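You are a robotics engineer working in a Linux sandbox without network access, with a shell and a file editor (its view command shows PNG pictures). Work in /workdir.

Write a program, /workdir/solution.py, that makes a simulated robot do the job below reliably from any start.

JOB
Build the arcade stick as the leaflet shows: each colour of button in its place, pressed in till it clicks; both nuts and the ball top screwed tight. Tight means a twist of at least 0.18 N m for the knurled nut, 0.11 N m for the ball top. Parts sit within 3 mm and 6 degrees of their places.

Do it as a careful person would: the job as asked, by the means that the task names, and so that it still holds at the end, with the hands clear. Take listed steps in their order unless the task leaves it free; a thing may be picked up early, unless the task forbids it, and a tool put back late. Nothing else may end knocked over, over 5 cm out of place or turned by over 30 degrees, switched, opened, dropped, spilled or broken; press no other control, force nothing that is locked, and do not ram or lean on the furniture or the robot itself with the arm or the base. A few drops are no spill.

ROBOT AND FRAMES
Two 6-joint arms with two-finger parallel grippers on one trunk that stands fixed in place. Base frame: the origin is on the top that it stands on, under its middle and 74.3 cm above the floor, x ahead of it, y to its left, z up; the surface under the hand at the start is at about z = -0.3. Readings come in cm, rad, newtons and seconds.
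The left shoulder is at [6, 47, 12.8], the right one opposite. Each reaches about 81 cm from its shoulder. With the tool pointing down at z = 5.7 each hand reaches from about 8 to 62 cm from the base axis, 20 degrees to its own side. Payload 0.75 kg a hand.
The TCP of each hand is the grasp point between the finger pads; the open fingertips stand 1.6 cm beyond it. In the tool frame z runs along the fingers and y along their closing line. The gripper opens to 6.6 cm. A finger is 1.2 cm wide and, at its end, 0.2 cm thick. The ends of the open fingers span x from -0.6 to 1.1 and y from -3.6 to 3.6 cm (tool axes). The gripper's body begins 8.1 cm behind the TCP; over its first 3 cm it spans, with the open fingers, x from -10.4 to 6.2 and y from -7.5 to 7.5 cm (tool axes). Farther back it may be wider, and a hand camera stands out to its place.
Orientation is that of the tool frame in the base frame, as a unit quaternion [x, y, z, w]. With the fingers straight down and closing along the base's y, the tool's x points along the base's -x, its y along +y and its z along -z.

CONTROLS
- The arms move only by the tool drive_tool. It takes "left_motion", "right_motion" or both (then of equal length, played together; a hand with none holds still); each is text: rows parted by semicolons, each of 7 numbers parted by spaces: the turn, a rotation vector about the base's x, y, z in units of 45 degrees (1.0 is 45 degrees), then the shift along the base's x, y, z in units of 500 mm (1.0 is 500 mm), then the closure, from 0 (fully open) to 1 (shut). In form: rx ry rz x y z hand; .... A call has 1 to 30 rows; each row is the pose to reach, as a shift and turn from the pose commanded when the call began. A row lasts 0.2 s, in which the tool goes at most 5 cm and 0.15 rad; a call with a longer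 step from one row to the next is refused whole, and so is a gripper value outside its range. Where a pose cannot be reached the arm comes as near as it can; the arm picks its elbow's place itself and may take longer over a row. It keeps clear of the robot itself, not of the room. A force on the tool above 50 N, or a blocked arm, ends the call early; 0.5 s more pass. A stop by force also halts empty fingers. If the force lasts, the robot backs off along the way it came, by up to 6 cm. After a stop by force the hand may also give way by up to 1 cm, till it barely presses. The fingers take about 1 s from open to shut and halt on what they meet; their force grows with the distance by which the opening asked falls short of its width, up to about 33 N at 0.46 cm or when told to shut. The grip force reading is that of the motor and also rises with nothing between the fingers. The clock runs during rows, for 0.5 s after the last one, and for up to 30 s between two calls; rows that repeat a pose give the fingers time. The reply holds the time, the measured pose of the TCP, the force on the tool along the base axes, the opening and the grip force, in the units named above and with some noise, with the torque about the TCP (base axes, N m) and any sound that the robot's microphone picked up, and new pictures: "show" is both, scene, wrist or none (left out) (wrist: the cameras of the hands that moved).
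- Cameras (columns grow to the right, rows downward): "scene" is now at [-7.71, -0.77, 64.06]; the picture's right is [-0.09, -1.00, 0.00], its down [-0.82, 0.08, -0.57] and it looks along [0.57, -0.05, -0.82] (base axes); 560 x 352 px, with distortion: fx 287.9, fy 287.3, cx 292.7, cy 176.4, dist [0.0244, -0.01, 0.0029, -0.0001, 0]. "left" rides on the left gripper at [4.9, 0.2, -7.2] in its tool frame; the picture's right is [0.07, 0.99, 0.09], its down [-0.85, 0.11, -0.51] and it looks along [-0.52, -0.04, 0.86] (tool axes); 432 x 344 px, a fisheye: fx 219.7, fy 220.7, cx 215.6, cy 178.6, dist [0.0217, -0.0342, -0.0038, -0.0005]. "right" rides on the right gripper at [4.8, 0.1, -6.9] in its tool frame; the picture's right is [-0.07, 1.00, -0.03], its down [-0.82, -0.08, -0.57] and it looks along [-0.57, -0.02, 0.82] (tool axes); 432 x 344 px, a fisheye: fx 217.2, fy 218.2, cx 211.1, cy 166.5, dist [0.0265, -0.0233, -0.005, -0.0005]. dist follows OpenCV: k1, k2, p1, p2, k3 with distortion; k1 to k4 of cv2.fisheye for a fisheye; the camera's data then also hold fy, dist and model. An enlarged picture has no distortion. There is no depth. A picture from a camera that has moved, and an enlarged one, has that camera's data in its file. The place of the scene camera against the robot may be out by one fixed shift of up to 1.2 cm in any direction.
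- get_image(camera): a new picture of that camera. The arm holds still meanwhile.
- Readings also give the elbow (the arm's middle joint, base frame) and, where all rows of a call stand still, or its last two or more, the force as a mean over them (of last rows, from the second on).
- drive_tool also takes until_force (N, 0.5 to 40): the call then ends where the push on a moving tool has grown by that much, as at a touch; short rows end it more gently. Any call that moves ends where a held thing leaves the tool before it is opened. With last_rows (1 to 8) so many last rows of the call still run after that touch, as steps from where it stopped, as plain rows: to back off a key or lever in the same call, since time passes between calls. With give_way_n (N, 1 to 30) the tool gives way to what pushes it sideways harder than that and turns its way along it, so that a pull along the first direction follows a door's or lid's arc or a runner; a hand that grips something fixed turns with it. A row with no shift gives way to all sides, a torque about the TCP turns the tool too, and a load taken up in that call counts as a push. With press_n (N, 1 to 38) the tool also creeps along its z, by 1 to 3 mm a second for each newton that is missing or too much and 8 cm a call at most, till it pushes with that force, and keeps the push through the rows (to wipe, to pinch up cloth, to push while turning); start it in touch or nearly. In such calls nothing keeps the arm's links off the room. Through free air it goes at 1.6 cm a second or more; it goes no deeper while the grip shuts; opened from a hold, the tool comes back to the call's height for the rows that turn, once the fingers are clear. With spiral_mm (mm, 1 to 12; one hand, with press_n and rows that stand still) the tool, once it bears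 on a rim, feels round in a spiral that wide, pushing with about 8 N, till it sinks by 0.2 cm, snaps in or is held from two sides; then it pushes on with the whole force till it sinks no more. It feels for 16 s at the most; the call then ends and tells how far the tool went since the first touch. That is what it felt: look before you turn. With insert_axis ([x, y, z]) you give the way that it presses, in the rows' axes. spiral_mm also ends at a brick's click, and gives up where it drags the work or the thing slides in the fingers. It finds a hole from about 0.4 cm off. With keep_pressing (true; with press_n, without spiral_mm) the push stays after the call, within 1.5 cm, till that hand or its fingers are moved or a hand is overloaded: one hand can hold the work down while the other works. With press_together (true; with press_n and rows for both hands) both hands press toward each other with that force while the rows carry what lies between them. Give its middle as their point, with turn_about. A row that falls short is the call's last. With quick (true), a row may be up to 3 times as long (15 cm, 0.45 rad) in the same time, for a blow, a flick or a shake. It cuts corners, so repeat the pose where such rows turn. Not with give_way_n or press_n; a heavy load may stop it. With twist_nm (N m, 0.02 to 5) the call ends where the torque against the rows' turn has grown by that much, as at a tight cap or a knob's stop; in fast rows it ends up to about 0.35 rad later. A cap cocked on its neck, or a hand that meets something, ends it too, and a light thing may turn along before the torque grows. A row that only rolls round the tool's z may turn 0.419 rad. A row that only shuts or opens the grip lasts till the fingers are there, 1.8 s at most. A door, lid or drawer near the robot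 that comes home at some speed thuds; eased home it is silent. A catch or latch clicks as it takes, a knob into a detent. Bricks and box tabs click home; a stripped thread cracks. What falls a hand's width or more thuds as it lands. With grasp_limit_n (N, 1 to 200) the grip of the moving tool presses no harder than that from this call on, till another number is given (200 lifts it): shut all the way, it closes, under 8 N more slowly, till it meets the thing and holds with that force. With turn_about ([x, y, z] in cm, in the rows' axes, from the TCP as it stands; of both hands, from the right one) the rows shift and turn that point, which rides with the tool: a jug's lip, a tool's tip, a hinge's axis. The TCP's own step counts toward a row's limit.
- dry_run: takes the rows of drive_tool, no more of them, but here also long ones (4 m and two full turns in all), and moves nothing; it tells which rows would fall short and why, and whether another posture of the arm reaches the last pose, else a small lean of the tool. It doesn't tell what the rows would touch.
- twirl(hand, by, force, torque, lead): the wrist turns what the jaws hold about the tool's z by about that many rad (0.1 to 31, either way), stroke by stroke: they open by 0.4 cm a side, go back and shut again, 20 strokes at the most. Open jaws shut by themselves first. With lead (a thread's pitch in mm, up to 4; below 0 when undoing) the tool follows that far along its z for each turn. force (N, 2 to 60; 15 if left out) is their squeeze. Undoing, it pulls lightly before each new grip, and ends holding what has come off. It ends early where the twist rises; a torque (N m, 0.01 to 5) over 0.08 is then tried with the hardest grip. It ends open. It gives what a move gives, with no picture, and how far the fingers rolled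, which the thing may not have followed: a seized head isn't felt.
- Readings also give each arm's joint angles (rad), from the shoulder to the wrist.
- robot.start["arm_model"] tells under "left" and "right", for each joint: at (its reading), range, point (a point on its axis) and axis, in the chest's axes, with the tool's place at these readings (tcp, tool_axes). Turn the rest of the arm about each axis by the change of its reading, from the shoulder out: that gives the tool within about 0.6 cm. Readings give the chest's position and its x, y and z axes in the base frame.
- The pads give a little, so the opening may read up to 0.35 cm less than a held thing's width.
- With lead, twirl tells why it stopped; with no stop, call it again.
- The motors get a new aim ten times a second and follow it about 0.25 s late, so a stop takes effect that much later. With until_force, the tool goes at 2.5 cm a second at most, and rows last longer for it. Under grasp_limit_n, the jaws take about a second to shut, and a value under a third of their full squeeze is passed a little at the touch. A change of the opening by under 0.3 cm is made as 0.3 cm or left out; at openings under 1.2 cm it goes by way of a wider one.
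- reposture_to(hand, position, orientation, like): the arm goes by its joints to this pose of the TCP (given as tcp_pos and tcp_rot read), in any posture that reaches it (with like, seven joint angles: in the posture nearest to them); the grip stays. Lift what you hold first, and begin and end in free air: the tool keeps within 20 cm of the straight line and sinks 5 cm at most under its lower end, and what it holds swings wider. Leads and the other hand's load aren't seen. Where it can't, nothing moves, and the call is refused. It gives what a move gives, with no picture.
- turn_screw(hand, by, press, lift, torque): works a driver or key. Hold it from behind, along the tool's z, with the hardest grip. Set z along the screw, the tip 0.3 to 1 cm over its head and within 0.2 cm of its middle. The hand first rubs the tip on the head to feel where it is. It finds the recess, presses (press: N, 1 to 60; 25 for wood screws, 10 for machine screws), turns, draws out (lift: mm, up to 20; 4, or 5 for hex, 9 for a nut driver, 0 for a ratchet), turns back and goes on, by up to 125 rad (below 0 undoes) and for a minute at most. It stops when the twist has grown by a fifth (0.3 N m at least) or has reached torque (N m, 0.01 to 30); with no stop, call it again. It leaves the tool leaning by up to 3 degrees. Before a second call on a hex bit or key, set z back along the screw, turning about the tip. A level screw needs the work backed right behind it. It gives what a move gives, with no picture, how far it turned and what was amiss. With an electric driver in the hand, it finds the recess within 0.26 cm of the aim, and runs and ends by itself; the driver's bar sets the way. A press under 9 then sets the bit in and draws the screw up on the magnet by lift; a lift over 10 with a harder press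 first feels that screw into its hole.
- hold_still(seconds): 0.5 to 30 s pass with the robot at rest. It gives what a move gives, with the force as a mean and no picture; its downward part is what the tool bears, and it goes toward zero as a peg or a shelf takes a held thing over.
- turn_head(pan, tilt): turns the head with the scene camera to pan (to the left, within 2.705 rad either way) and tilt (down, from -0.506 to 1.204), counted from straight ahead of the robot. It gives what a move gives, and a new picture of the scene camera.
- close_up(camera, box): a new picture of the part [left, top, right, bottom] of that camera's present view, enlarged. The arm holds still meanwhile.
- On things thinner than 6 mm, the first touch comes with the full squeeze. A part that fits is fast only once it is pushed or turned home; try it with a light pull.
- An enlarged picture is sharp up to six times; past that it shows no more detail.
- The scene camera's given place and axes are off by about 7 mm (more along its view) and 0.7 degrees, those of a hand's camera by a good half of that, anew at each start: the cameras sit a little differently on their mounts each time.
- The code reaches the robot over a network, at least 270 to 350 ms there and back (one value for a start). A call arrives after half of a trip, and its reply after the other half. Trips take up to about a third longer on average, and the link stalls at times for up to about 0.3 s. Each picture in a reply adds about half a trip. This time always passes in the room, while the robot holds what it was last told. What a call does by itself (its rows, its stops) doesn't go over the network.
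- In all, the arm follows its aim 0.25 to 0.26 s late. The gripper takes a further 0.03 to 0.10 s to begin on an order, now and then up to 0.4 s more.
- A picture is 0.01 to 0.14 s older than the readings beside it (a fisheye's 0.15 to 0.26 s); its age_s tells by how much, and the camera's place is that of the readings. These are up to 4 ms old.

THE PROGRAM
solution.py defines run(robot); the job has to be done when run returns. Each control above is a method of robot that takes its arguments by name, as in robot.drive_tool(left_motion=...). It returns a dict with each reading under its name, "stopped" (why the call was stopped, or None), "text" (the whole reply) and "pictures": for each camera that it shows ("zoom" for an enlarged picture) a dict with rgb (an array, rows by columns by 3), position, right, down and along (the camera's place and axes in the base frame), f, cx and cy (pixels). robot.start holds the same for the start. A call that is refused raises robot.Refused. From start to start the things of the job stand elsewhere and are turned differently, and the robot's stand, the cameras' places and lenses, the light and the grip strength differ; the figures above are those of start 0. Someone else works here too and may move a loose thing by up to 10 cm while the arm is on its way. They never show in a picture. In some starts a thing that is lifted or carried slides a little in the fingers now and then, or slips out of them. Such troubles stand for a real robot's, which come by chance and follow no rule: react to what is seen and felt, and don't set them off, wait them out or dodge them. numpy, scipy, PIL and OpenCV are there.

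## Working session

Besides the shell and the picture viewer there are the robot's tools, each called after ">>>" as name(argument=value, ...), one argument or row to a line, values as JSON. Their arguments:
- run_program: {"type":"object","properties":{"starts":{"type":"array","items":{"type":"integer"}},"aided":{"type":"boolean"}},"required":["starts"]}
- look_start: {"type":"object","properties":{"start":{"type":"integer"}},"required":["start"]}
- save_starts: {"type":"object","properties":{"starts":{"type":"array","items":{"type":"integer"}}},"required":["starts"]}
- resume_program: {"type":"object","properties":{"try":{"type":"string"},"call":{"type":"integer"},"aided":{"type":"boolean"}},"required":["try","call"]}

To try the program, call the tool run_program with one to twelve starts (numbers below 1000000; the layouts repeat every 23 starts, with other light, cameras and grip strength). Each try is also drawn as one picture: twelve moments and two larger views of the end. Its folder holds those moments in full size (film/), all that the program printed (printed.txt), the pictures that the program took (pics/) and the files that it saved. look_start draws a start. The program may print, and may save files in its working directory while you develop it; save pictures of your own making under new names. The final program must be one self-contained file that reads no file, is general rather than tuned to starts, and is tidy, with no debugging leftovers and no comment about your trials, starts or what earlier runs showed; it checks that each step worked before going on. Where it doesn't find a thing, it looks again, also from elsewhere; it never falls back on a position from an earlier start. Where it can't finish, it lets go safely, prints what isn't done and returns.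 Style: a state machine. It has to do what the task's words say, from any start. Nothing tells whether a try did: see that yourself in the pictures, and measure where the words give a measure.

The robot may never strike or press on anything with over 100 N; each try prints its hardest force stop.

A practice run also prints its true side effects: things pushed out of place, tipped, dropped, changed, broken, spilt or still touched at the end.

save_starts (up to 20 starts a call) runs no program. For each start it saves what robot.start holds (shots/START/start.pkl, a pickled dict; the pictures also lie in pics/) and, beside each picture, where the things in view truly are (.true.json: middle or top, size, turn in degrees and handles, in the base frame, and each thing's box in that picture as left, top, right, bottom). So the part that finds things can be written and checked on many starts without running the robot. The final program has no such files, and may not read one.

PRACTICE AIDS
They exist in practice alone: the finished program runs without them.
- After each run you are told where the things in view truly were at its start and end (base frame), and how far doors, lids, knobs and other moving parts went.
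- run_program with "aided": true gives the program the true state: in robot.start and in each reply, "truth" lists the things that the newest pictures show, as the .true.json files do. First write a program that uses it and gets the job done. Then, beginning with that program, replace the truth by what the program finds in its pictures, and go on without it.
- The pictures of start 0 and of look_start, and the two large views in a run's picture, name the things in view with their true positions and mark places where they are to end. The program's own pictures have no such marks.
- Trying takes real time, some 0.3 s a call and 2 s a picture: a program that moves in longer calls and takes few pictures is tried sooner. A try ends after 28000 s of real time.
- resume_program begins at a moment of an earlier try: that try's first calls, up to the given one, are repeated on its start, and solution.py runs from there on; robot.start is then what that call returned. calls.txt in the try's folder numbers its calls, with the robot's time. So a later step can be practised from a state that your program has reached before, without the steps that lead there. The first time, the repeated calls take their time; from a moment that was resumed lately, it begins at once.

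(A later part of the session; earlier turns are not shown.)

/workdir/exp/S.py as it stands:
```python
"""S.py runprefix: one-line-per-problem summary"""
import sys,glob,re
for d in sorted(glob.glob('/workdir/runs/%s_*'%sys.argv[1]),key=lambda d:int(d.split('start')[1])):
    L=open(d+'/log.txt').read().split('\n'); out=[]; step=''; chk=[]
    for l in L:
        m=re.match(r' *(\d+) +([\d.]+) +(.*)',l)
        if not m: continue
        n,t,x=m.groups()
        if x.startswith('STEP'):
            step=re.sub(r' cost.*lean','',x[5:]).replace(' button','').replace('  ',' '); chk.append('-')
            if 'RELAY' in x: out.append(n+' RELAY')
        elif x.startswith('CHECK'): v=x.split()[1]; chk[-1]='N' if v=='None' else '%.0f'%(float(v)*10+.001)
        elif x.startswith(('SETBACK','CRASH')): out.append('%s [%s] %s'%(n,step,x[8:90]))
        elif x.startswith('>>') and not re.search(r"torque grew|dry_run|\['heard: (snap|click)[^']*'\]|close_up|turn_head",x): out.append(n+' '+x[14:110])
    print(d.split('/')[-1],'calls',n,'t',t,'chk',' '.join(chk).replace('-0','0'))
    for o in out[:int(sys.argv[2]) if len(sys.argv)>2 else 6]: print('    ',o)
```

```bash
cd /workdir; for a in "028_start30 848 867" "028_start42 792 812" "025_start6 700 716" "028_start24 936 943"; do set -- $a; echo $1; awk -v a=$2 -v b=$3 '$1>=a && $1<=b' runs/$1/log.txt | grep -v "case \|settle" | cut -c1-5,13-110; done
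```

```text
028_start30
 849   held 0.80 [1.9 0.1 -4.6 -0.3 -1.6 0.0] open 2.55/2.62
 851   held 0.96 [0.3 -0.1 -3.3 0.0 -0.6 0.0] open 2.55/2.62
 851   sight miss [-0.4 -1.0 0.0] z 2.79 TRUE [2.0 1.6] z [8.7, 10.3] tilt 2
 853   held 1.00 [-0.2 -0.2 -0.6 0.1 -0.3 -0.0] open 2.55/2.62
 853   sight miss [-0.1 1.1 0.0] z 2.27 TRUE [1.9 -0.4] z [8.2, 9.9] tilt 3
 854     trim 6 miss [1.0 -1.2 0.0] z 2.04 F -0
 855     trim 3 miss [-0.0 -0.5 0.0] z 1.78 F 0
 856     trim 0 miss [0.0 0.9 0.0] z 1.74 F 2
 857     trim 0 miss [-0.1 -0.6 0.0] z 1.80 F -1
 858     sink 6 miss [0.0 0.8 0.0] z 1.45 F 1
 859     sink 6 miss [-0.6 -0.8 0.0] z 1.10 F 1
 860     sink 8 miss [-2.1 -0.4 0.0] z 1.05 F 4
 861     roll 0.07 got 0.061  M 0.04 lead 9 at [4.7 2.9 26.1] w 2.55 g 34
 862     roll 0.07 got 0.069  M 0.03 lead 8 at [4.7 2.9 26.1] w 2.55 g 34
 863     roll 0.07 got 0.067  M 0.01 lead 9 at [5.1 2.7 26.1] w 2.55 g 33
 863   release miss [-1.5 -1.5 0.0] z 1.06
 867   CHECK None panel z 5.08 
028_start42
 796   held 0.92 [1.5 0.8 -5.9 0.1 -0.8 -0.0] open 2.20/2.36
 798   held 0.63 [-0.0 0.0 -0.0 -0.0 -0.0 -0.0] open 2.20/2.36
 798   sight miss [1.9 1.6 0.0] z 3.10 TRUE [-3.6 -0.5] z [7.9, 9.3] tilt 1
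 800   held 0.64 [0.0 0.0 -0.0 -0.0 0.0 -0.0] open 2.20/2.36
 800   sight miss [-0.4 -2.0 0.0] z 2.15 TRUE [-1.5 2.6] z [7.0, 8.4] tilt 1
 801     trim 5 miss [0.0 0.1 0.0] z 1.91 F 1
 802     sink 6 miss [0.1 0.0 0.0] z 1.69 F 2
 803     sink 6 miss [1.0 -0.5 0.0] z 1.33 F 1
 804     sink 8 miss [0.9 -0.4 0.0] z 1.23 F 6
 805     sink 8 miss [0.9 -0.5 0.0] z 1.24 F 8
 806     roll 0.07 got 0.064  M 0.03 lead 10 at [-5.4 3.4 22.3] w 2.20 g 33
 807     roll 0.07 got 0.073  M 0.05 lead 10 at [-5.0 3.6 22.3] w 2.20 g 33
 808     roll 0.07 got 0.073  M 0.02 lead 10 at [-4.8 4.0 22.3] w 2.20 g 33
 808   release miss [1.2 0.1 0.0] z 1.25
 812   CHECK None panel z 4.28 
025_start6
 700   held 0.76 [-0.0 -0.0 -0.0 0.0 -0.0 -0.0] open 2.38/2.45
 700   sight miss [0.2 0.1 0.0] z 2.17 TRUE [1.0 -0.8] z [6.9, 8.3] tilt 0
 701     trim 6 miss [0.6 -0.5 0.0] z 1.82 F -2
 702     trim 0 miss [0.5 -0.7 0.0] z 1.82 F -2
 703     trim 0 miss [0.5 -0.7 0.0] z 1.82 F -2
 704     trim 0 miss [-1.0 2.6 0.0] z 1.75 F 0
 705     sink 6 miss [0.5 -0.6 0.0] z 1.80 F 0
 706     sink 8 miss [0.4 -0.4 0.0] z 1.69 F 3
 707     sink 6 miss [0.5 -0.5 0.0] z 1.62 F 3
 708     sink 8 miss [0.2 -1.0 0.0] z 1.32 F -0
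 709     sink 8 miss [0.7 -0.9 0.0] z 1.22 F 2
 710     sink 8 miss [0.6 -0.6 0.0] z 1.19 F 4
 711     roll 0.08 got 0.059  M 0.17 lead 19 at [-1.6 1.9 15.3] w 2.38 g 33
 712     roll 0.08 got 0.078  M 0.22 lead 18 at [-1.6 2.0 15.2] w 2.39 g 33
 712   release miss [1.2 -0.6 0.0] z 1.02
 716   CHECK -0.52 panel z 4.41 TRUE [-0.3 0.0] z [5.7, 7.1] tilt 0
028_start24
 936   held 0.97 [-0.6 0.1 0.0 0.0 0.0 0.0] open 3.52/3.67
 936   sight miss [0.4 0.6 0.0] z 6.96 TRUE [-0.4 1.6] z [12.2, 15.7] tilt 1
 939   held 0.92 [0.0 0.0 0.0 -0.0 0.0 0.0] open 3.52/3.67
 939   sight miss [-0.9 0.3 0.0] z 5.17 TRUE [0.9 1.5] z [10.2, 13.8] tilt 1
 943     sink 8 miss [4.5 -1.8 0.0] z 5.24 F 1
 943   amends [-1.6 -2.2 3.6]
```

>>> run_program(
  starts=[47,52,53,54,55,56,57,60,61,63,64,65],
  aided=true,
)

```text
start 47: the program ran to its end; ended at 2468 s after 1199 calls; force stops 0; side effects: none; picture: runs/030_start47/film.png
truly, at the start (base frame, cm): arcade stick case middle [31.3, -13.5, 3.0], turned -98.0 degrees; joystick unit middle [13.2, 3.6, 3.7], turned -176.0 degrees; square gate middle [22.9, 10.3, -0.3], turned 6.0 degrees; mounting plate middle [36.3, 18.1, 1.3], turned -85.0 degrees; dust washer middle [31.0, 9.6, 0.9], turned -98.0 degrees; shaft sleeve middle [13.5, 9.2, 0.9], turned 171.0 degrees; knurled nut middle [19.5, 31.9, 0.0], turned -145.0 degrees; knurled nut middle [29.7, 27.2, 0.0], turned 168.0 degrees; ball top middle [25.3, -54.4, 1.0], turned 137.0 degrees; large arcade button middle [14.0, -23.3, 0.9], turned -19.0 degrees; large arcade button middle [24.6, -36.4, 0.9], turned -28.0 degrees; large arcade button middle [45.2, -43.0, 0.9], turned -130.0 degrees; large arcade button middle [13.3, -36.6, 0.9], turned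 176.0 degrees; large arcade button middle [43.5, -29.2, 0.9], turned 13.0 degrees; large arcade button middle [21.0, -46.6, 0.9], turned 137.0 degrees; large arcade button middle [34.9, -49.5, 0.9], turned -76.0 degrees
truly, at the end (base frame, cm): arcade stick case middle [30.7, -13.8, 3.0], turned -96.0 degrees; mounting plate middle [31.1, -3.1, 5.1], turned -96.0 degrees; dust washer middle [31.1, -3.0, 5.5], turned -80.0 degrees; shaft sleeve middle [31.0, -3.0, 7.3], turned 146.0 degrees; knurled nut middle [25.5, -2.4, 6.1], turned -121.0 degrees; knurled nut middle [36.6, -3.7, 6.1], turned -164.0 degrees; ball top middle [31.0, -3.0, 10.8], turned -83.0 degrees; large arcade button middle [25.6, -26.1, 4.3], turned -59.0 degrees; large arcade button middle [27.0, -21.3, 4.3], turned -27.0 degrees; large arcade button middle [31.9, -21.8, 4.3], turned -90.0 degrees; large arcade button middle [27.5, -16.4, 4.3], turned -94.0 degrees; large arcade button middle [26.8, -11.4, 4.3], turned 70.0 degrees; large arcade button middle [30.6, -26.6, 4.3], turned 176.0 degrees; large arcade button middle [32.5, -17.0, 4.3], turned -22.0 degrees; large arcade button middle [31.8, -11.9, 4.3], turned 10.0 degrees; small arcade button middle [37.2, -22.4, 4.3], turned 177.0 degrees
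INSERT: the small button catches on its way in
The arcade stick is built.

start 52: the program ran to its end; ended at 2387 s after 1171 calls; force stops 0; side effects: none; picture: runs/030_start52/film.png
truly, at the start (base frame, cm): arcade stick case middle [30.5, -1.2, 2.9], turned -85.0 degrees; joystick unit middle [7.8, 29.6, 3.5], turned 154.0 degrees; square gate middle [18.1, 25.7, -0.2], turned 9.0 degrees; mounting plate middle [34.7, 28.8, 1.3], turned -103.0 degrees; dust washer middle [30.9, 20.9, 1.0], turned 110.0 degrees; shaft sleeve middle [11.2, 15.5, 0.9], turned -84.0 degrees; knurled nut middle [15.9, 37.9, 0.1], turned -149.0 degrees; knurled nut middle [5.1, 16.0, 0.1], turned 65.0 degrees; ball top middle [19.5, -33.7, 1.0], turned -126.0 degrees; large arcade button middle [45.2, -25.2, 0.9], turned -119.0 degrees; large arcade button middle [12.1, -15.5, 0.9], turned -65.0 degrees; large arcade button middle [30.4, -37.9, 0.9], turned -75.0 degrees; large arcade button middle [32.1, -25.8, 0.9], turned -58.0 degrees; large arcade button middle [16.2, -24.4, 0.9], turned 26.0 degrees; large arcade button middle [46.7, -14.6, 0.9], turned 133.0 degrees; large arcade button middle [39.6, -45.2, 0.9], turned 164.0 degrees
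truly, at the end (base frame, cm): arcade stick case middle [30.4, -1.2, 2.9], turned -85.0 degrees; joystick unit middle [28.8, 8.6, 5.3], turned -177.0 degrees; square gate middle [28.9, 8.6, 4.1], turned 4.0 degrees; mounting plate middle [28.8, 8.6, 4.8], turned -86.0 degrees; dust washer middle [28.8, 8.6, 5.2], turned 104.0 degrees; shaft sleeve middle [28.8, 8.6, 6.9], turned -63.0 degrees; knurled nut middle [23.6, 8.2, 5.8], turned 11.0 degrees; knurled nut middle [34.0, 9.1, 5.8], turned -74.0 degrees; ball top middle [28.8, 8.6, 10.1], turned -173.0 degrees; large arcade button middle [31.1, 0.6, 4.1], turned -88.0 degrees; large arcade button middle [28.3, -8.8, 4.1], turned -83.0 degrees; large arcade button middle [33.0, -8.5, 4.1], turned -42.0 degrees; large arcade button middle [28.0, -4.3, 4.1], turned 56.0 degrees; large arcade button middle [26.4, 0.2, 4.1], turned 0.0 degrees; large arcade button middle [32.6, -13.1, 4.1], turned 150.0 degrees; large arcade button middle [32.6, -3.9, 4.1], turned -118.0 degrees
The arcade stick is built.

start 53: the program ran to its end; ended at 2414 s after 936 calls; force stops 0; side effects: none; picture: runs/030_start53/film.png
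truly, at the start (base frame, cm): arcade stick case middle [33.0, -10.7, 3.3], turned -100.0 degrees; joystick unit middle [18.3, 21.7, 4.0], turned -156.0 degrees; square gate middle [44.1, 38.1, -0.1], turned 36.0 degrees; mounting plate middle [43.5, 23.0, 1.5], turned 67.0 degrees; dust washer middle [35.7, 16.4, 1.2], turned 52.0 degrees; shaft sleeve middle [27.4, 17.1, 1.1], turned -87.0 degrees; knurled nut middle [16.7, 0.8, 0.3], turned 5.0 degrees; knurled nut middle [7.7, 34.7, 0.3], turned 143.0 degrees; ball top middle [48.7, -5.1, 1.3], turned -49.0 degrees; large arcade button middle [16.0, -56.6, 1.1], turned -171.0 degrees; large arcade button middle [20.0, -35.6, 1.1], turned -14.0 degrees; large arcade button middle [28.6, -46.2, 1.1], turned 56.0 degrees; large arcade button middle [13.7, -28.5, 1.1], turned -86.0 degrees; large arcade button middle [37.5, -46.9, 1.1], turned -84.0 degrees; large arcade button middle [11.8, -8.9, 1.1], turned 60.0 degrees; large arcade button middle [8.9, 7.6, 1.1], turned 82.0 degrees
truly, at the end (base frame, cm): arcade stick case middle [32.9, -10.2, 3.3], turned -100.0 degrees; joystick unit middle [33.9, 0.6, 5.9], turned 170.0 degrees; square gate middle [44.1, 38.1, -0.1], turned 36.0 degrees; mounting plate middle [43.5, 23.0, 1.5], turned 67.0 degrees; dust washer middle [35.7, 16.4, 1.2], turned 52.0 degrees; shaft sleeve middle [27.4, 17.1, 1.1], turned -87.0 degrees; knurled nut middle [16.7, 0.8, 0.3], turned 5.0 degrees; knurled nut middle [7.7, 34.7, 0.3], turned 143.0 degrees; ball top middle [48.7, -5.1, 1.3], turned -49.0 degrees; large arcade button middle [27.0, -22.2, 4.6], turned -100.0 degrees; large arcade button middle [34.5, -13.5, 4.6], turned -3.0 degrees; large arcade button middle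 [29.1, -7.6, 4.6], turned 91.0 degrees; large arcade button middle [32.0, -23.1, 4.6], turned -110.0 degrees; large arcade button middle [33.7, -18.4, 4.6], turned -37.0 degrees; large arcade button middle [29.6, -12.6, 4.6], turned 122.0 degrees; large arcade button middle [28.7, -17.5, 4.6], turned 47.0 degrees
RESEAT: the fingers did not close on the joystick unit
CHOOSE: no hand can bring the joystick unit to its place
CHOOSE: no hand can bring the joystick unit to its place
CHOOSE: no hand can bring the joystick unit to its place
CHOOSE: no hand can bring the joystick unit to its place
The joystick unit is not to be found.
Not done: joystick unit, square gate, mounting plate, knurled nut, knurled nut, dust washer, shaft sleeve, ball top

start 54: the program ran to its end; ended at 2408 s after 1133 calls; force stops 0; side effects: none; picture: runs/030_start54/film.png
truly, at the start (base frame, cm): arcade stick case middle [39.0, -6.8, 2.8], turned -95.0 degrees; joystick unit middle [17.4, 17.4, 3.5], turned -179.0 degrees; square gate middle [8.9, 24.1, -0.4], turned 51.0 degrees; mounting plate middle [39.4, 25.4, 1.1], turned -63.0 degrees; dust washer middle [39.6, 15.9, 0.8], turned -63.0 degrees; shaft sleeve middle [26.4, 37.4, 0.7], turned -157.0 degrees; knurled nut middle [26.0, 18.7, -0.1], turned 114.0 degrees; knurled nut middle [48.5, 36.3, -0.1], turned 80.0 degrees; ball top middle [23.8, 42.5, 0.9], turned -43.0 degrees; large arcade button middle [26.4, -35.9, 0.7], turned -98.0 degrees; large arcade button middle [45.6, -37.0, 0.7], turned -10.0 degrees; large arcade button middle [54.1, -44.4, 0.7], turned 128.0 degrees; large arcade button middle [35.1, -32.5, 0.7], turned -126.0 degrees; large arcade button middle [11.7, -0.9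, 0.7], turned 86.0 degrees; large arcade button middle [23.9, -5.3, 0.7], turned -124.0 degrees; large arcade button middle [63.0, -29.2, 0.7], turned 177.0 degrees
truly, at the end (base frame, cm): arcade stick case middle [38.7, -6.9, 2.8], turned -95.0 degrees; joystick unit middle [38.7, 3.6, 5.4], turned 174.0 degrees; square gate middle [38.7, 3.6, 4.1], turned -6.0 degrees; mounting plate middle [38.7, 3.5, 4.8], turned -95.0 degrees; dust washer middle [38.7, 3.6, 5.3], turned -51.0 degrees; shaft sleeve middle [38.7, 3.6, 7.0], turned 147.0 degrees; knurled nut middle [33.4, 4.0, 5.8], turned -47.0 degrees; knurled nut middle [44.1, 3.1, 5.8], turned -118.0 degrees; ball top middle [38.7, 3.6, 10.3], turned 105.0 degrees; large arcade button middle [39.7, -5.1, 4.1], turned -77.0 degrees; large arcade button middle [40.6, -9.9, 4.1], turned 44.0 degrees; large arcade button middle [40.2, -14.7, 4.1], turned 168.0 degrees; large arcade button middle [39.0, -19.4, 4.1], turned -113.0 degrees; large arcade button middle [34.9, -4.7, 4.1], turned 36.0 degrees; large arcade button middle [35.7, -9.5, 4.1], turned -94.0 degrees; large arcade button middle [35.3, -14.3, 4.1], turned -150.0 degrees
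INSERT: the shaft sleeve catches on its way in
INSERT: the shaft sleeve catches on its way in
The arcade stick is built.

start 55: the program ran to its end; ended at 1133 s after 564 calls; force stops 0; side effects: none; picture: runs/030_start55/film.png
truly, at the start (base frame, cm): arcade stick case middle [32.5, -11.4, 2.7], turned -88.0 degrees; joystick unit middle [20.1, 31.9, 3.4], turned -5.0 degrees; square gate middle [15.7, 9.0, -0.4], turned 123.0 degrees; mounting plate middle [37.1, 20.2, 1.1], turned 55.0 degrees; dust washer middle [32.6, 11.5, 0.7], turned -71.0 degrees; shaft sleeve middle [38.1, 33.8, 0.7], turned 45.0 degrees; knurled nut middle [7.6, 31.2, -0.1], turned -173.0 degrees; knurled nut middle [16.7, -0.5, -0.1], turned 21.0 degrees; ball top middle [13.6, -30.3, 0.8], turned -26.0 degrees; large arcade button middle [48.4, -39.4, 0.7], turned 5.0 degrees; large arcade button middle [15.8, -15.5, 0.7], turned 141.0 degrees; large arcade button middle [30.5, 33.3, 0.7], turned -131.0 degrees; large arcade button middle [19.7, -47.5, 0.7], turned -13.0 degrees; large arcade button middle [29.8, -54.2, 0.7], turned 166.0 degrees; large arcade button middle [19.8, -35.1, 0.7], turned -43.0 degrees; large arcade button middle [37.9, -37.7, 0.7], turned -81.0 degrees
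truly, at the end (base frame, cm): arcade stick case middle [32.5, -11.4, 2.7], turned -88.0 degrees; joystick unit middle [31.3, -1.2, 5.3], turned -88.0 degrees; square gate middle [31.4, -1.2, 4.0], turned 92.0 degrees; mounting plate middle [36.8, 8.6, -0.6], turned 92.0 degrees; dust washer middle [32.7, 13.9, 0.7], turned -70.0 degrees; shaft sleeve middle [38.1, 33.8, 0.7], turned 45.0 degrees; knurled nut middle [7.6, 31.2, -0.1], turned -173.0 degrees; knurled nut middle [16.7, -0.5, -0.1], turned 21.0 degrees; ball top middle [13.6, -30.3, 0.8], turned -26.0 degrees; large arcade button middle [33.2, -9.5, 4.0], turned 46.0 degrees; large arcade button middle [29.9, -19.1, 4.0], turned 117.0 degrees; large arcade button middle [28.4, -9.7, 4.0], turned -145.0 degrees; large arcade button middle [29.8, -14.3, 4.0], turned 43.0 degrees; large arcade button middle [34.8, -18.9, 4.0], turned -111.0 degrees; large arcade button middle [34.1, -23.6, 4.0], turned -42.0 degrees; large arcade button middle [34.6, -14.2, 4.0], turned -27.0 degrees
GRASP: the blue small button is not where it was
GRASP: a move was stopped: stopped in row 6 (left hand): the held thing left the tool; the commanded pose is now the measured one
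INSERT: a move was stopped: stopped in row 13 (left hand): the held thing left the tool; the commanded pose is now the measured one
CHOOSE: no hand can bring the mounting plate to its place
CHOOSE: no hand can bring the mounting plate to its place
CHOOSE: no hand can bring the mounting plate to its place
CHOOSE: no hand can bring the mounting plate to its place
CHOOSE: no hand can bring the mounting plate to its place
CHOOSE: no hand can bring the mounting plate to its place
CHOOSE: no hand can bring the mounting plate to its place
CHOOSE: no hand can bring the mounting plate to its place
Not done: mounting plate, knurled nut, knurled nut, dust washer, shaft sleeve, ball top

start 56: the program ran to its end; ended at 2223 s after 1156 calls; force stops 1, the hardest at 50 N; side effects: none; picture: runs/030_start56/film.png
truly, at the start (base frame, cm): arcade stick case middle [40.0, -9.1, 3.4], turned -85.0 degrees; joystick unit middle [19.1, -2.3, 4.1], turned -85.0 degrees; square gate middle [8.8, 28.7, 0.1], turned -97.0 degrees; mounting plate middle [44.1, 24.5, 1.6], turned -85.0 degrees; dust washer middle [40.0, 15.2, 1.3], turned -87.0 degrees; shaft sleeve middle [24.1, -0.5, 1.2], turned 77.0 degrees; knurled nut middle [30.9, 23.2, 0.4], turned 44.0 degrees; knurled nut middle [42.2, 33.4, 0.4], turned 25.0 degrees; ball top middle [37.6, -35.3, 1.4], turned -35.0 degrees; large arcade button middle [10.4, -24.8, 1.2], turned -127.0 degrees; large arcade button middle [47.8, 33.5, 1.2], turned 96.0 degrees; large arcade button middle [33.4, -48.8, 1.2], turned -93.0 degrees; large arcade button middle [44.3, -32.2, 1.2], turned 142.0 degrees; large arcade button middle [22.3, -17.2, 1.2], turned 113.0 degrees; large arcade button middle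 [26.3, -55.4, 1.2], turned -92.0 degrees; large arcade button middle [17.9, -26.3, 1.2], turned -64.0 degrees
truly, at the end (base frame, cm): arcade stick case middle [39.9, -8.9, 3.4], turned -84.0 degrees; mounting plate middle [37.8, 1.7, 5.5], turned -84.0 degrees; dust washer middle [37.9, 1.8, 5.9], turned -74.0 degrees; shaft sleeve middle [37.8, 1.8, 7.7], turned 89.0 degrees; knurled nut middle [32.3, 1.2, 6.5], turned 77.0 degrees; knurled nut middle [43.5, 2.3, 6.5], turned 51.0 degrees; ball top middle [37.9, 1.8, 11.2], turned 70.0 degrees; large arcade button middle [40.5, -6.9, 4.7], turned -157.0 degrees; large arcade button middle [37.8, -17.1, 4.7], turned -4.0 degrees; large arcade button middle [42.8, -16.6, 4.7], turned -27.0 degrees; large arcade button middle [42.5, -21.7, 4.7], turned 177.0 degrees; large arcade button middle [35.5, -7.4, 4.7], turned 106.0 degrees; large arcade button middle [37.3, -12.2, 4.7], turned -111.0 degrees; large arcade button middle [42.3, -11.7, 4.7], turned -56.0 degrees; large arcade button middle [37.4, -22.2, 4.7], turned 28.0 degrees; small arcade button middle [48.1, -16.1, 4.7], turned -33.0 degrees
INSERT: the large button has tipped in the fingers
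SET_DOWN: a move was stopped: stopped in row 4 (right hand): the force on the tool passed its limit at 50 N (the readings are from after the stop); the commanded pose is now the measured one
INSERT: the large button has tipped in the fingers
The arcade stick is built.

start 57: the program ran to its end; ended at 2021 s after 1067 calls; force stops 0; side effects: none; picture: runs/030_start57/film.png
truly, at the start (base frame, cm): arcade stick case middle [33.8, -7.4, 2.7], turned -91.0 degrees; joystick unit middle [23.2, 18.5, 3.4], turned -25.0 degrees; square gate middle [38.7, 46.0, -0.3], turned 84.0 degrees; mounting plate middle [38.7, 24.8, 1.1], turned -88.0 degrees; dust washer middle [35.1, 16.6, 0.9], turned -88.0 degrees; shaft sleeve middle [47.2, 9.2, 0.8], turned 16.0 degrees; knurled nut middle [13.1, 33.9, 0.0], turned -124.0 degrees; knurled nut middle [10.4, 28.4, 0.0], turned 100.0 degrees; ball top middle [11.2, 21.6, 0.9], turned 44.0 degrees; large arcade button middle [20.4, -25.4, 0.8], turned -70.0 degrees; large arcade button middle [39.2, -40.5, 0.8], turned -26.0 degrees; large arcade button middle [45.9, -36.9, 0.8], turned -41.0 degrees; large arcade button middle [35.4, -50.1, 0.8], turned -122.0 degrees; large arcade button middle [29.8, -42.0, 0.8], turned 76.0 degrees; large arcade button middle [20.6, -42.0, 0.8], turned -153.0 degrees; large arcade button middle [13.8, 3.0, 0.8], turned -175.0 degrees
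truly, at the end (base frame, cm): arcade stick case middle [33.3, -7.8, 2.7], turned -88.0 degrees; joystick unit middle [32.2, 1.8, 5.1], turned -89.0 degrees; square gate middle [32.2, 1.8, 4.0], turned 2.0 degrees; mounting plate middle [32.1, 1.9, 4.6], turned -88.0 degrees; dust washer middle [32.1, 1.9, 5.0], turned -58.0 degrees; shaft sleeve middle [32.1, 1.9, 6.6], turned -4.0 degrees; knurled nut middle [27.1, 1.7, 5.5], turned 73.0 degrees; knurled nut middle [37.2, 2.0, 5.5], turned -84.0 degrees; ball top middle [32.2, 1.8, 9.8], turned -140.0 degrees; large arcade button middle [30.3, -19.5, 3.9], turned -75.0 degrees; large arcade button middle [35.3, -10.5, 3.9], turned 40.0 degrees; large arcade button middle [35.4, -14.9, 3.9], turned -5.0 degrees; large arcade button middle [34.8, -19.4, 3.9], turned -69.0 degrees; large arcade button middle [29.4, -6.2, 3.9], turned 104.0 degrees; large arcade button middle [30.7, -10.6, 3.9], turned -23.0 degrees; large arcade button middle [30.9, -15.1, 3.9], turned -174.0 degrees
GRASP: the yellow large button is not where it was
The arcade stick is built.

start 60: the program ran to its end; ended at 2313 s after 1172 calls; force stops 0; side effects: none; picture: runs/030_start60/film.png
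truly, at the start (base frame, cm): arcade stick case middle [33.3, -2.9, 3.1], turned -91.0 degrees; joystick unit middle [18.0, 20.8, 3.7], turned -133.0 degrees; square gate middle [21.5, 41.5, 0.1], turned -77.0 degrees; mounting plate middle [37.4, 27.6, 1.5], turned -90.0 degrees; dust washer middle [33.6, 19.5, 1.2], turned -90.0 degrees; shaft sleeve middle [47.9, 7.1, 1.2], turned -169.0 degrees; knurled nut middle [50.4, 32.4, 0.4], turned 85.0 degrees; knurled nut middle [32.7, 46.0, 0.4], turned -87.0 degrees; ball top middle [9.7, 29.0, 1.3], turned 39.0 degrees; large arcade button middle [18.2, -3.2, 1.2], turned 157.0 degrees; large arcade button middle [32.7, -31.6, 1.2], turned -97.0 degrees; large arcade button middle [42.6, -50.0, 1.2], turned 15.0 degrees; large arcade button middle [43.3, -32.1, 1.2], turned 150.0 degrees; large arcade button middle [15.3, 11.8, 1.2], turned 67.0 degrees; large arcade button middle [9.4, -25.0, 1.2], turned 54.0 degrees; large arcade button middle [12.0, -17.2, 1.2], turned -86.0 degrees
truly, at the end (base frame, cm): arcade stick case middle [32.5, -2.8, 3.1], turned -95.0 degrees; joystick unit middle [32.7, 6.9, 5.5], turned 173.0 degrees; square gate middle [32.6, 6.9, 4.3], turned -6.0 degrees; mounting plate middle [32.7, 6.8, 5.0], turned -96.0 degrees; dust washer middle [32.7, 6.9, 5.4], turned -83.0 degrees; shaft sleeve middle [32.6, 6.9, 7.0], turned 173.0 degrees; knurled nut middle [37.7, 6.4, 5.9], turned 15.0 degrees; knurled nut middle [27.6, 7.4, 5.9], turned 170.0 degrees; ball top middle [32.7, 6.9, 10.1], turned 56.0 degrees; large arcade button middle [28.0, -14.1, 4.3], turned 108.0 degrees; large arcade button middle [34.2, -5.7, 4.3], turned -53.0 degrees; large arcade button middle [33.8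, -10.2, 4.3], turned 67.0 degrees; large arcade button middle [32.6, -14.6, 4.3], turned 175.0 degrees; large arcade button middle [28.9, -0.7, 4.3], turned 97.0 degrees; large arcade button middle [29.7, -5.3, 4.3], turned 118.0 degrees; large arcade button middle [29.2, -9.7, 4.3], turned -110.0 degrees
INSERT: the ball top catches on its way in
INSERT: the ball top catches on its way in
INSERT: the ball top catches on its way in
INSERT: the ball top catches on its way in
INSERT: the ball top catches on its way in
The arcade stick is built.

start 61: the program ran to its end; ended at 2142 s after 1083 calls; force stops 9, the hardest at 62 N; side effects: none; picture: runs/030_start61/film.png
truly, at the start (base frame, cm): arcade stick case middle [32.8, -12.1, 3.4], turned -88.0 degrees; joystick unit middle [26.8, 39.2, 4.0], turned 109.0 degrees; square gate middle [8.2, 11.6, 0.2], turned -177.0 degrees; mounting plate middle [29.5, 22.8, 1.7], turned -91.0 degrees; dust washer middle [25.3, 14.6, 1.4], turned -91.0 degrees; shaft sleeve middle [44.4, 17.9, 1.3], turned -86.0 degrees; knurled nut middle [13.4, 31.9, 0.5], turned -5.0 degrees; knurled nut middle [44.5, 13.0, 0.5], turned 101.0 degrees; ball top middle [45.8, 37.3, 1.5], turned 139.0 degrees; large arcade button middle [8.6, -10.3, 1.3], turned 56.0 degrees; large arcade button middle [24.5, -51.2, 1.3], turned -122.0 degrees; large arcade button middle [42.3, -41.2, 1.3], turned 48.0 degrees; large arcade button middle [26.0, -42.5, 1.3], turned 154.0 degrees; large arcade button middle [17.5, -33.2, 1.3], turned -112.0 degrees; large arcade button middle [12.2, -17.9, 1.3], turned -70.0 degrees; large arcade button middle [32.9, -38.8, 1.3], turned -30.0 degrees
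truly, at the end (base frame, cm): arcade stick case middle [32.5, -13.4, 3.4], turned -88.0 degrees; joystick unit middle [31.4, -3.4, 5.8], turned 1.0 degrees; square gate middle [31.4, -3.3, 4.6], turned -179.0 degrees; mounting plate middle [31.3, -3.3, 5.3], turned -88.0 degrees; dust washer middle [31.4, -3.4, 5.7], turned -75.0 degrees; shaft sleeve middle [31.4, -3.4, 7.4], turned -118.0 degrees; knurled nut middle [26.2, -3.5, 6.8], turned -138.0 degrees; knurled nut middle [36.6, -3.2, 6.8], turned -12.0 degrees; ball top middle [31.4, -3.4, 10.6], turned -150.0 degrees; large arcade button middle [29.4, -25.5, 4.6], turned 13.0 degrees; large arcade button middle [30.1, -20.9, 4.6], turned -71.0 degrees; large arcade button middle [34.8, -20.7, 4.6], turned 104.0 degrees; large arcade button middle [34.1, -25.3, 4.6], turned 175.0 degrees; large arcade button middle [28.6, -11.7, 4.6], turned -124.0 degrees; large arcade button middle [29.9, -16.3, 4.6], turned -100.0 degrees; large arcade button middle [34.6, -16.1, 4.6], turned 26.0 degrees
INSERT: the small button catches on its way in
INSERT: the small button catches on its way in
INSERT: the small button has tipped in the fingers
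GRASP: a move was stopped: stopped in row 3 (right hand): the force on the tool passed its limit at 50 N (the readings are from after the stop); the commanded pose is now the measured one
INSERT: the small button catches on its way in
INSERT: the small button catches on its way in
INSERT: the small button has tipped in the fingers
PRESS: something is in the hand's way
PRESS: a move was stopped: stopped in row 6 (right hand): the force on the tool passed its limit at 53 N (the readings are from after the stop); the commanded pose is now the measured one
PRESS: a move was stopped: stopped in row 7 (right hand): the force on the tool passed its limit at 56 N (the readings are from after the stop); the commanded pose is now the measured one
PRESS: a move was stopped: stopped in row 5 (right hand): the force on the tool passed its limit at 57 N (the readings are from after the stop); the commanded pose is now the measured one
PRESS: a move was stopped: stopped in row 6 (right hand): the force on the tool passed its limit at 53 N (the readings are from after the stop); the commanded pose is now the measured one
PRESS: a move was stopped: stopped in row 4 (right hand): the force on the tool passed its limit at 57 N (the readings are from after the stop); the commanded pose is now the measured one
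PRESS: a move was stopped: stopped in row 4 (right hand): the force on the tool passed its limit at 62 N (the readings are from after the stop); the commanded pose is now the measured one
PRESS: a move was stopped: stopped in row 6 (right hand): the force on the tool passed its limit at 50 N (the readings are from after the stop); the commanded pose is now the measured one
PRESS: a move was stopped: stopped in row 2 (right hand): the force on the tool passed its limit at 52 N (the readings are from after the stop); the commanded pose is now the measured one
CHECK: the knurled nut binds before it is down
CHECK: the knurled nut binds before it is down
CHECK: the knurled nut binds before it is down
INSERT: the shaft sleeve catches on its way in
The arcade stick is built.

start 63: the program ran to its end; ended at 1498 s after 773 calls; force stops 0; side effects: as nut is still touched; picture: runs/030_start63/film.png
truly, at the start (base frame, cm): arcade stick case middle [34.0, -3.1, 3.2], turned -89.0 degrees; joystick unit middle [16.3, 9.3, 3.8], turned 38.0 degrees; square gate middle [44.8, 38.6, 0.1], turned 45.0 degrees; mounting plate middle [29.7, 33.2, 1.5], turned -84.0 degrees; dust washer middle [26.5, 24.7, 1.2], turned -84.0 degrees; shaft sleeve middle [47.3, 22.4, 1.2], turned 13.0 degrees; knurled nut middle [17.4, 30.7, 0.4], turned -8.0 degrees; knurled nut middle [15.0, 17.3, 0.4], turned -144.0 degrees; ball top middle [7.8, 31.8, 1.3], turned -145.0 degrees; large arcade button middle [10.7, -21.0, 1.2], turned -65.0 degrees; large arcade button middle [15.7, -14.3, 1.2], turned 28.0 degrees; large arcade button middle [22.7, -32.1, 1.2], turned -103.0 degrees; large arcade button middle [18.8, -22.0, 1.2], turned -9.0 degrees; large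 arcade button middle [15.2, -2.5, 1.2], turned 10.0 degrees; large arcade button middle [36.8, -29.9, 1.2], turned 57.0 degrees; large arcade button middle [3.1, -31.1, 1.2], turned -100.0 degrees
truly, at the end (base frame, cm): arcade stick case middle [33.2, -2.9, 4.0], turned -90.0 degrees; joystick unit middle [32.5, 7.0, 6.6], turned 1.0 degrees; square gate middle [32.5, 7.0, 5.4], turned 1.0 degrees; mounting plate middle [32.4, 7.0, 6.2], turned -90.0 degrees; dust washer middle [26.5, 24.7, 1.2], turned -84.0 degrees; shaft sleeve middle [47.3, 22.4, 1.2], turned 13.0 degrees; knurled nut middle [27.4, 6.9, 8.2], turned -24.0 degrees; knurled nut middle [37.7, 7.0, 6.7], turned -177.0 degrees; ball top middle [7.8, 31.8, 1.3], turned -145.0 degrees; large arcade button middle [29.9, -14.9, 5.3], turned -93.0 degrees; large arcade button middle [35.3, -5.7, 5.0], turned 31.0 degrees; large arcade button middle [35.3, -10.3, 4.9], turned -94.0 degrees; large arcade button middle [30.6, -5.7, 5.4], turned -12.0 degrees; large arcade button middle [29.4, -1.2, 5.5], turned -28.0 degrees; large arcade button middle [34.5, -14.8, 4.9], turned 75.0 degrees; large arcade button middle [30.7, -10.3, 5.3], turned -123.0 degrees
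INSERT: the knurled nut catches on its way in
INSERT: the knurled nut catches on its way in
RECOVER: the hand does not come up
RECOVER: a move was stopped: stopped in row 4 (left hand): the arm was blocked; the commanded pose is now the measured one
RECOVER: the hand does not come up
RECOVER: the hand does not come up
INSERT: a move was stopped: stopped in row 3 (left hand): the arm was blocked; the commanded pose is now the measured one
RECOVER: a move was stopped: stopped in row 5 (left hand): the arm was blocked; the commanded pose is now the measured one
INSERT: a move was stopped: stopped in row 6 (left hand): the arm was blocked (hand on something outside); the commanded pose is now the measured one
RECOVER: a move was stopped: stopped in row 4 (left hand): the arm was blocked; the commanded pose is now the measured one
The hands stay where they are: the hand does not come up
Not done: knurled nut, dust washer, shaft sleeve, ball top

start 64: the program ran to its end; ended at 2172 s after 1136 calls; force stops 0; side effects: none; picture: runs/030_start64/film.png
truly, at the start (base frame, cm): arcade stick case middle [37.0, 3.7, 3.2], turned -77.0 degrees; joystick unit middle [18.3, 4.5, 3.8], turned -5.0 degrees; square gate middle [14.6, 30.0, 0.3], turned -177.0 degrees; mounting plate middle [35.2, 36.7, 1.7], turned -95.0 degrees; dust washer middle [30.8, 29.3, 1.4], turned -95.0 degrees; shaft sleeve middle [50.0, 46.8, 1.3], turned 40.0 degrees; knurled nut middle [19.4, 17.1, 0.6], turned -121.0 degrees; knurled nut middle [31.4, 46.3, 0.6], turned 137.0 degrees; ball top middle [49.2, 28.6, 1.5], turned 84.0 degrees; large arcade button middle [59.7, -27.5, 1.3], turned 81.0 degrees; large arcade button middle [65.8, -22.1, 1.3], turned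 -20.0 degrees; large arcade button middle [61.7, -14.9, 1.3], turned 118.0 degrees; large arcade button middle [32.9, -39.5, 1.3], turned 79.0 degrees; large arcade button middle [9.7, -32.2, 1.3], turned -157.0 degrees; large arcade button middle [8.2, -9.4, 1.3], turned -71.0 degrees; large arcade button middle [53.8, -14.3, 1.3], turned 90.0 degrees
truly, at the end (base frame, cm): arcade stick case middle [36.7, 3.8, 3.2], turned -78.0 degrees; joystick unit middle [34.0, 12.8, 5.5], turned 11.0 degrees; square gate middle [33.9, 12.8, 4.4], turned -169.0 degrees; mounting plate middle [34.0, 12.9, 5.0], turned -78.0 degrees; dust washer middle [34.0, 12.8, 5.4], turned -66.0 degrees; shaft sleeve middle [34.0, 12.8, 6.9], turned -12.0 degrees; knurled nut middle [38.7, 13.9, 5.9], turned -72.0 degrees; knurled nut middle [29.2, 11.8, 5.9], turned 110.0 degrees; ball top middle [34.0, 12.8, 10.0], turned 100.0 degrees; large arcade button middle [37.0, 5.6, 4.3], turned 120.0 degrees; large arcade button middle [35.7, -3.5, 4.3], turned 12.0 degrees; large arcade button middle [32.7, 4.7, 4.3], turned 127.0 degrees; large arcade button middle [40.1, -6.9, 4.3], turned 136.0 degrees; large arcade button middle [40.0, -2.5, 4.3], turned -159.0 degrees; large arcade button middle [34.8, 0.7, 4.3], turned -43.0 degrees; large arcade button middle [39.1, 1.7, 4.3], turned 134.0 degrees
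The arcade stick is built.

start 65: the program ran to its end; ended at 2570 s after 1324 calls; force stops 0; side effects: none; picture: runs/030_start65/film.png
truly, at the start (base frame, cm): arcade stick case middle [41.9, 14.0, 2.8], turned -92.0 degrees; joystick unit middle [22.8, 54.6, 3.4], turned -176.0 degrees; square gate middle [20.0, 31.9, -0.2], turned -176.0 degrees; mounting plate middle [45.7, 46.3, 1.2], turned 76.0 degrees; dust washer middle [42.5, 38.1, 0.9], turned 84.0 degrees; shaft sleeve middle [28.4, 39.8, 0.9], turned 118.0 degrees; knurled nut middle [20.3, 46.9, 0.1], turned 73.0 degrees; knurled nut middle [40.8, 59.3, 0.1], turned -18.0 degrees; ball top middle [40.3, -10.0, 1.0], turned -38.0 degrees; large arcade button middle [22.7, -7.3, 0.9], turned 70.0 degrees; large arcade button middle [26.5, 12.6, 0.9], turned 37.0 degrees; large arcade button middle [13.2, -10.0, 0.9], turned -48.0 degrees; large arcade button middle [41.8, -20.4, 0.9], turned 40.0 degrees; large arcade button middle [23.4, -24.6, 0.9], turned 10.0 degrees; large arcade button middle [57.8, -22.3, 0.9], turned 129.0 degrees; large arcade button middle [2.1, -16.2, 0.9], turned -35.0 degrees
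truly, at the end (base frame, cm): arcade stick case middle [41.7, 14.1, 2.8], turned -91.0 degrees; joystick unit middle [41.1, 23.7, 5.2], turned 178.0 degrees; square gate middle [41.1, 23.8, 4.0], turned -91.0 degrees; mounting plate middle [41.1, 23.7, 4.7], turned 89.0 degrees; dust washer middle [41.1, 23.7, 5.1], turned 62.0 degrees; shaft sleeve middle [41.1, 23.7, 6.7], turned 99.0 degrees; knurled nut middle [36.0, 23.8, 5.6], turned -106.0 degrees; knurled nut middle [46.1, 23.7, 5.6], turned 156.0 degrees; ball top middle [41.1, 23.7, 9.8], turned -157.0 degrees; large arcade button middle [38.2, 2.5, 4.0], turned -180.0 degrees; large arcade button middle [43.6, 11.3, 4.0], turned 34.0 degrees; large arcade button middle [43.6, 6.9, 4.0], turned -32.0 degrees; large arcade button middle [39.1, 11.4, 4.0], turned 89.0 degrees; large arcade button middle [38.0, 15.9, 4.0], turned 64.0 degrees; large arcade button middle [42.7, 2.5, 4.0], turned 156.0 degrees; large arcade button middle [39.0, 6.9, 4.0], turned 77.0 degrees
GRASP: the yellow large button is not where it was
INSERT: the large button catches on its way in
INSERT: the large button catches on its way in
INSERT: the large button catches on its way in
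INSERT: the large button catches on its way in
INSERT: the large button catches on its way in
INSERT: the ball top catches on its way in
The arcade stick is built.
```

```bash
cd /workdir; python3 exp/S.py 030 3 | cut -c1-140; cat exp/L.sh; grep -n "STEP joy" runs/030_start53/log.txt | head -2
```

```text
030_start47 calls 1199 t 2467.5 chk 2 1 2 1 1 1 1 1 2 1 -2 0 0 0 2 -1 0 0
     128 [blue small right 0.52 r 69 37] insert the small button catches on its way in
030_start52 calls 1171 t 2387.0 chk 1 1 4 1 1 1 0 1 1 5 1 0 0 2 1 0 0 2
030_start53 calls 936 t 2413.8 chk 2 2 3 2 1 2 2 1 1 2 11
     547 [joystick unit left -0.00 r 28 55] reseat the fingers did not close on the joystick unit
     550 [joystick unit left -0.00 r 28 55] choose no hand can bring the joystick unit to its place
     639 [joystick unit left -0.00 r 28 55] choose no hand can bring the joystick unit to its place
030_start54 calls 1133 t 2407.5 chk -1 2 5 1 1 2 1 1 1 3 -2 0 1 4 3 -1 -1 -1
     891 [shaft sleeve left 0.08 r 23 54] insert the shaft sleeve catches on its way in
     908 [shaft sleeve left 0.08 r 23 54] insert the shaft sleeve catches on its way in
030_start55 calls 564 t 1132.7 chk 1 - 1 3 1 4 2 4 1 2 2 -2 1 - -
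     108 [blue small right -0.00 r 22 42] grasp the blue small button is not where it was
     458 ['stopped in row 6 (left hand): the held thing left the tool; the commanded pose is now the meas
     458 [mounting plate left -0.00 r 41 55] grasp a move was stopped: stopped in row 6 (left hand): the held thing left the to
030_start56 calls 1156 t 2222.5 chk 2 4 5 3 4 3 5 2 - 3 - 3 -1 1 0 3 1 0 2 -2
     333 RELAY
     389 [green large right -0.26 r 14 40] insert the large button has tipped in the fingers
     397 ['stopped in row 4 (right hand): the force on the tool passed its limit at 50 N (the readings ar
030_start57 calls 1067 t 2021.0 chk 1 2 3 1 2 1 1 -1 - 2 3 -3 1 1 2 1 0 1 1
     330 [yellow large right -0.00 r 51 41] grasp the yellow large button is not where it was
030_start60 calls 1172 t 2312.5 chk 2 3 4 2 3 2 0 0 2 3 -1 1 0 2 2 -1 -3 - 1
     885 [ball top left -0.00 r 19 48] insert the ball top catches on its way in
     911 [ball top left -0.00 r 19 48] insert the ball top catches on its way in
     935 [ball top left -0.00 r 19 48] insert the ball top catches on its way in
030_start61 calls 1083 t 2141.9 chk - - - -1 2 5 2 5 2 3 1 1 5 -2 1 0 2 2 -1 1 -1
     110 [blue small right -0.16 r 15 44] insert the small button catches on its way in
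     127 [blue small right -0.16 r 15 44] insert the small button catches on its way in
     131 [blue small right -0.16 r 15 44] insert the small button has tipped in the fingers
030_start63 calls 773 t 1498.3 chk 2 2 2 1 1 1 1 2 1 5 -1 0 0 3 -
     701 [knurled nut left -0.00 r 20 46] insert the knurled nut catches on its way in
     722 [knurled nut left -0.00 r 20 46] insert the knurled nut catches on its way in
     729 [knurled nut left -0.00 r 20 46] recover the hand does not come up
030_start64 calls 1136 t 2171.4 chk 2 2 2 3 2 2 2 1 1 5 -1 0 0 3 2 0 0 0
030_start65 calls 1324 t 2569.6 chk 1 1 4 - 1 2 1 - 3 1 - 2 3 -1 0 0 1 2 -1 -2 -2
     208 [yellow large left -0.00 r 40 52] grasp the yellow large button is not where it was
     313 RELAY
     412 [yellow large left 0.38 r 63 52] insert the large button catches on its way in
#!/bin/bash
# L.sh run from to [exclude]: compact log between call numbers
sed -E 's/^ *([0-9]+) +[0-9.]+ +/\1 /; s/-0\.0([] ])/0\1/g; s/([[ ])0\.0([] ])/\10\2/g' /workdir/runs/$1/log.txt | awk -v a=$2 -v b=$3 '$1>=a && $1<=b' | grep -Ev "${4:-XXXX}" | cut -c1-${W:-200}
286: 510 1109.7 STEP joystick unit left cost 0.4 lean -0.00  r 28 55
```

```bash
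cd /workdir; W=110 exp/L.sh 030_start53 512 548 "case |settle|dry_run"; echo; W=110 exp/L.sh 030_start63 680 729 "case |settle|dry_run"
```

```text
513 hover 0.80 [0.5 1.2 -1.1 1.0 -0.2 0.5]
518 held 0.83 [0.1 -0.4 0.6 -1.3 0.8 0.1] open 5.36/5.40
520 held 0.67 [-0.2 0.1 0.1 0 -0.1 0] open 5.36/5.40
520 sight miss [-1.6 -0.4 -0.1] z 0.82 TRUE [2.4 1.1] z [5.9, 14.9] tilt 0
523 held 0.69 [-0.1 0 0.2 0 -0.1 0] open 5.36/5.40
523 sight miss [0 0 -0.1] z 0.32 TRUE [0.4 0.1] z [5.4, 14.3] tilt 0
524 trim 5 miss [-0.4 0.5 0.1] z 0.29 F 2
525 trim 4 miss [0.8 -1.1 0.2] z 0.09 F 3
526 trim 0 miss [0.5 -1.0 0.1] z -0.19 F 3
527 sink 6 miss [0.5 -0.9 -0.1] z -0.55 F -2
528 sink 6 miss [0.5 -0.8 0] z -0.90 F -3
529 release miss [0.4 -0.6 -0.1] z -1.03
533 CHECK 1.07 panel z 5.10 TRUE [-0.6 1.1] z [1.4, 10.4] tilt 0
536 CHECK 1.00 panel z 5.09 TRUE [-0.4 1.1] z [1.4, 10.4] tilt 0
539 CHECK 1.11 panel z 5.14 TRUE [-0.5 1.1] z [1.4, 10.4] tilt 0
545 sink 8  F 8
546 sink 13  F 18
547 SETBACK reseat the fingers did not close on the joystick unit

682 hover 0.89 [-2.5 2.6 1.3 0.2 0 0.0]
687 held 0.88 [0.1 -0.1 0.1 0 0.0 0] open 2.34/2.43
689 held 0.90 [0.1 0 0.1 0 0 0.0] open 2.34/2.43
689 sight miss [1.8 0.3 0] z 3.41 TRUE [-1.9 1.5] z [7.9, 9.3] tilt 0
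691 held 0.91 [-0.1 0 -0.1 0 -0.1 0] open 2.34/2.43
691 sight miss [-1.6 -0.9 0] z 2.09 TRUE [1.0 1.5] z [6.7, 8.1] tilt 0
692 trim 4 miss [-0.1 0.7 0] z 2.08 F 4
693 trim 4 miss [-0.1 0.3 0] z 1.88 F 3
694 sink 6 miss [0 0 0] z 1.52 F 3
695 sink 6 miss [-0.1 0.1 0] z 1.41 F 5
696 sink 6 miss [-0.1 0.1 0] z 1.41 F 5
697 sink 8 miss [-0.1 0.1 0] z 1.41 F 7
698 sink 10 sway 1.0 miss [-0.1 0.1 0] z 1.41 F 8
698 amends [1.4 -2.3 -3.9]
699 sink 11 sway 1.5 miss [0.7 -1.1 0] z 1.79 F 11
700 sink 12 sway 2.0 miss [0.4 -0.3 0] z 1.79 F 7
701 sink 12 sway 2.0 miss [0 0.3 0] z 1.76 F 8
701 SETBACK insert the knurled nut catches on its way in
704 held 1.00 [-0.1 -0.2 1.0 -0.1 -0.4 0] open 2.34/2.43
704 sight miss [2.1 -2.2 0] z 3.33 TRUE [-1.3 2.7] z [7.3, 8.8] tilt 1
708 held 0.99 [0 -0.1 0 0 0 0] open 2.32/2.43
708 sight miss [-1.9 1.1 0] z 2.57 TRUE [1.6 -0.3] z [6.6, 8.1] tilt 1
709 trim 6 miss [-1.8 1.1 0] z 2.57 F 13
710 trim 6 miss [-1.2 0.4 0] z 2.58 F 15
711 trim 6 miss [-0.1 -0.6 0] z 2.56 F 16
712 trim 6 miss [0 -0.7 0] z 2.56 F 20
713 sink 6 miss [-0.1 -0.5 0] z 2.56 F 22
714 sink 8 miss [-0.1 -0.4 0] z 2.56 F 21
715 sink 10 sway 1.0 miss [-0.1 0.1 0] z 2.56 F 22
715 amends [0 0.1 0.3]
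716 sink 11 sway 1.5 miss [0.2 0.2 0] z 1.44 F 18
717 sink 6 miss [0.2 0.1 0] z 1.44 F 21
718 sink 8 miss [0.2 0.1 0] z 1.44 F 23
719 sink 10 sway 1.0 miss [0.2 0 0.0] z 1.43 F 27
719 amends [1.1 -1.8 -3.4]
720 sink 11 sway 1.5 miss [1.4 -2.0 0] z 1.79 F 26
721 sink 12 sway 2.0 miss [1.4 -1.8 0] z 1.77 F 22
722 sink 12 sway 2.0 miss [1.3 -1.8 0] z 1.76 F 24
722 SETBACK insert the knurled nut catches on its way in
729 SETBACK recover the hand does not come up
```

```bash
cd /workdir/exp; cat Q.py | head -30; cat P.py | head -20
```

```text
"""Q.py run:n,n -> crops about the held/hover fit"""
from lib import *
ims=[]
for arg in sys.argv[1:]:
    run,ns=arg.split(':'); R=recs(run); sc=[r['scale'] for r in R if r['kind'] in('cal','snap')][0]; ns=[int(n) for n in ns.split(',')]
    for v in views([r for r in R if r['n'] in ns or r['kind']=='cal']):
        it=[([k for k in KINDS if k.name==r['name']][0].shape.scaled(sc),r['frame']) for r in R if r['kind']=='fit' and r['n']==v.n and r['name']!='case']
        im=overlay(v,it,k=3,dim=False,crop=int(os.environ.get('S',330))); cv2.putText(im,'%s:%d'%(run[4:],v.n),(4,14),0,.45,(255,255,0),1); ims.append(im)
mont(ims,int(os.environ.get('C',3)),'a')
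"""P.py run:n,n,... [run:n...] -> pics/a.png with fits drawn; env C=cols, K=scale, RAW=1"""
from lib import *
ims=[]
for arg in sys.argv[1:]:
    run,ns=arg.split(':'); R=recs(run); sc=[r['scale'] for r in R if r['kind'] in('cal','snap')]; sc=sc[0] if sc else 1; ns=[int(n) for n in ns.split(',')]
    V=views([r for r in R if r['n'] in ns or r['kind']=='cal'])
    for v in V:
        it=[((PANEL if r['name']=='case' else [k for k in KINDS if k.name==r['name']][0].shape).scaled(sc),r['frame']) for r in R if r['kind']=='fit' and r['n']==v.n]
        im=overlay(v,[] if os.environ.get('RAW') else it,k=float(os.environ.get('K',1)),dim=False); cv2.putText(im,'%s:%d'%(run[4:],v.n),(4,14),0,.45,(255,255,0),1); ims.append(im)
mont(ims,int(os.environ.get('C',3)),'a')
```

```bash
cd /workdir/exp; python3 P.py 030_start53:533,536,539
```

```text
(no output)
```

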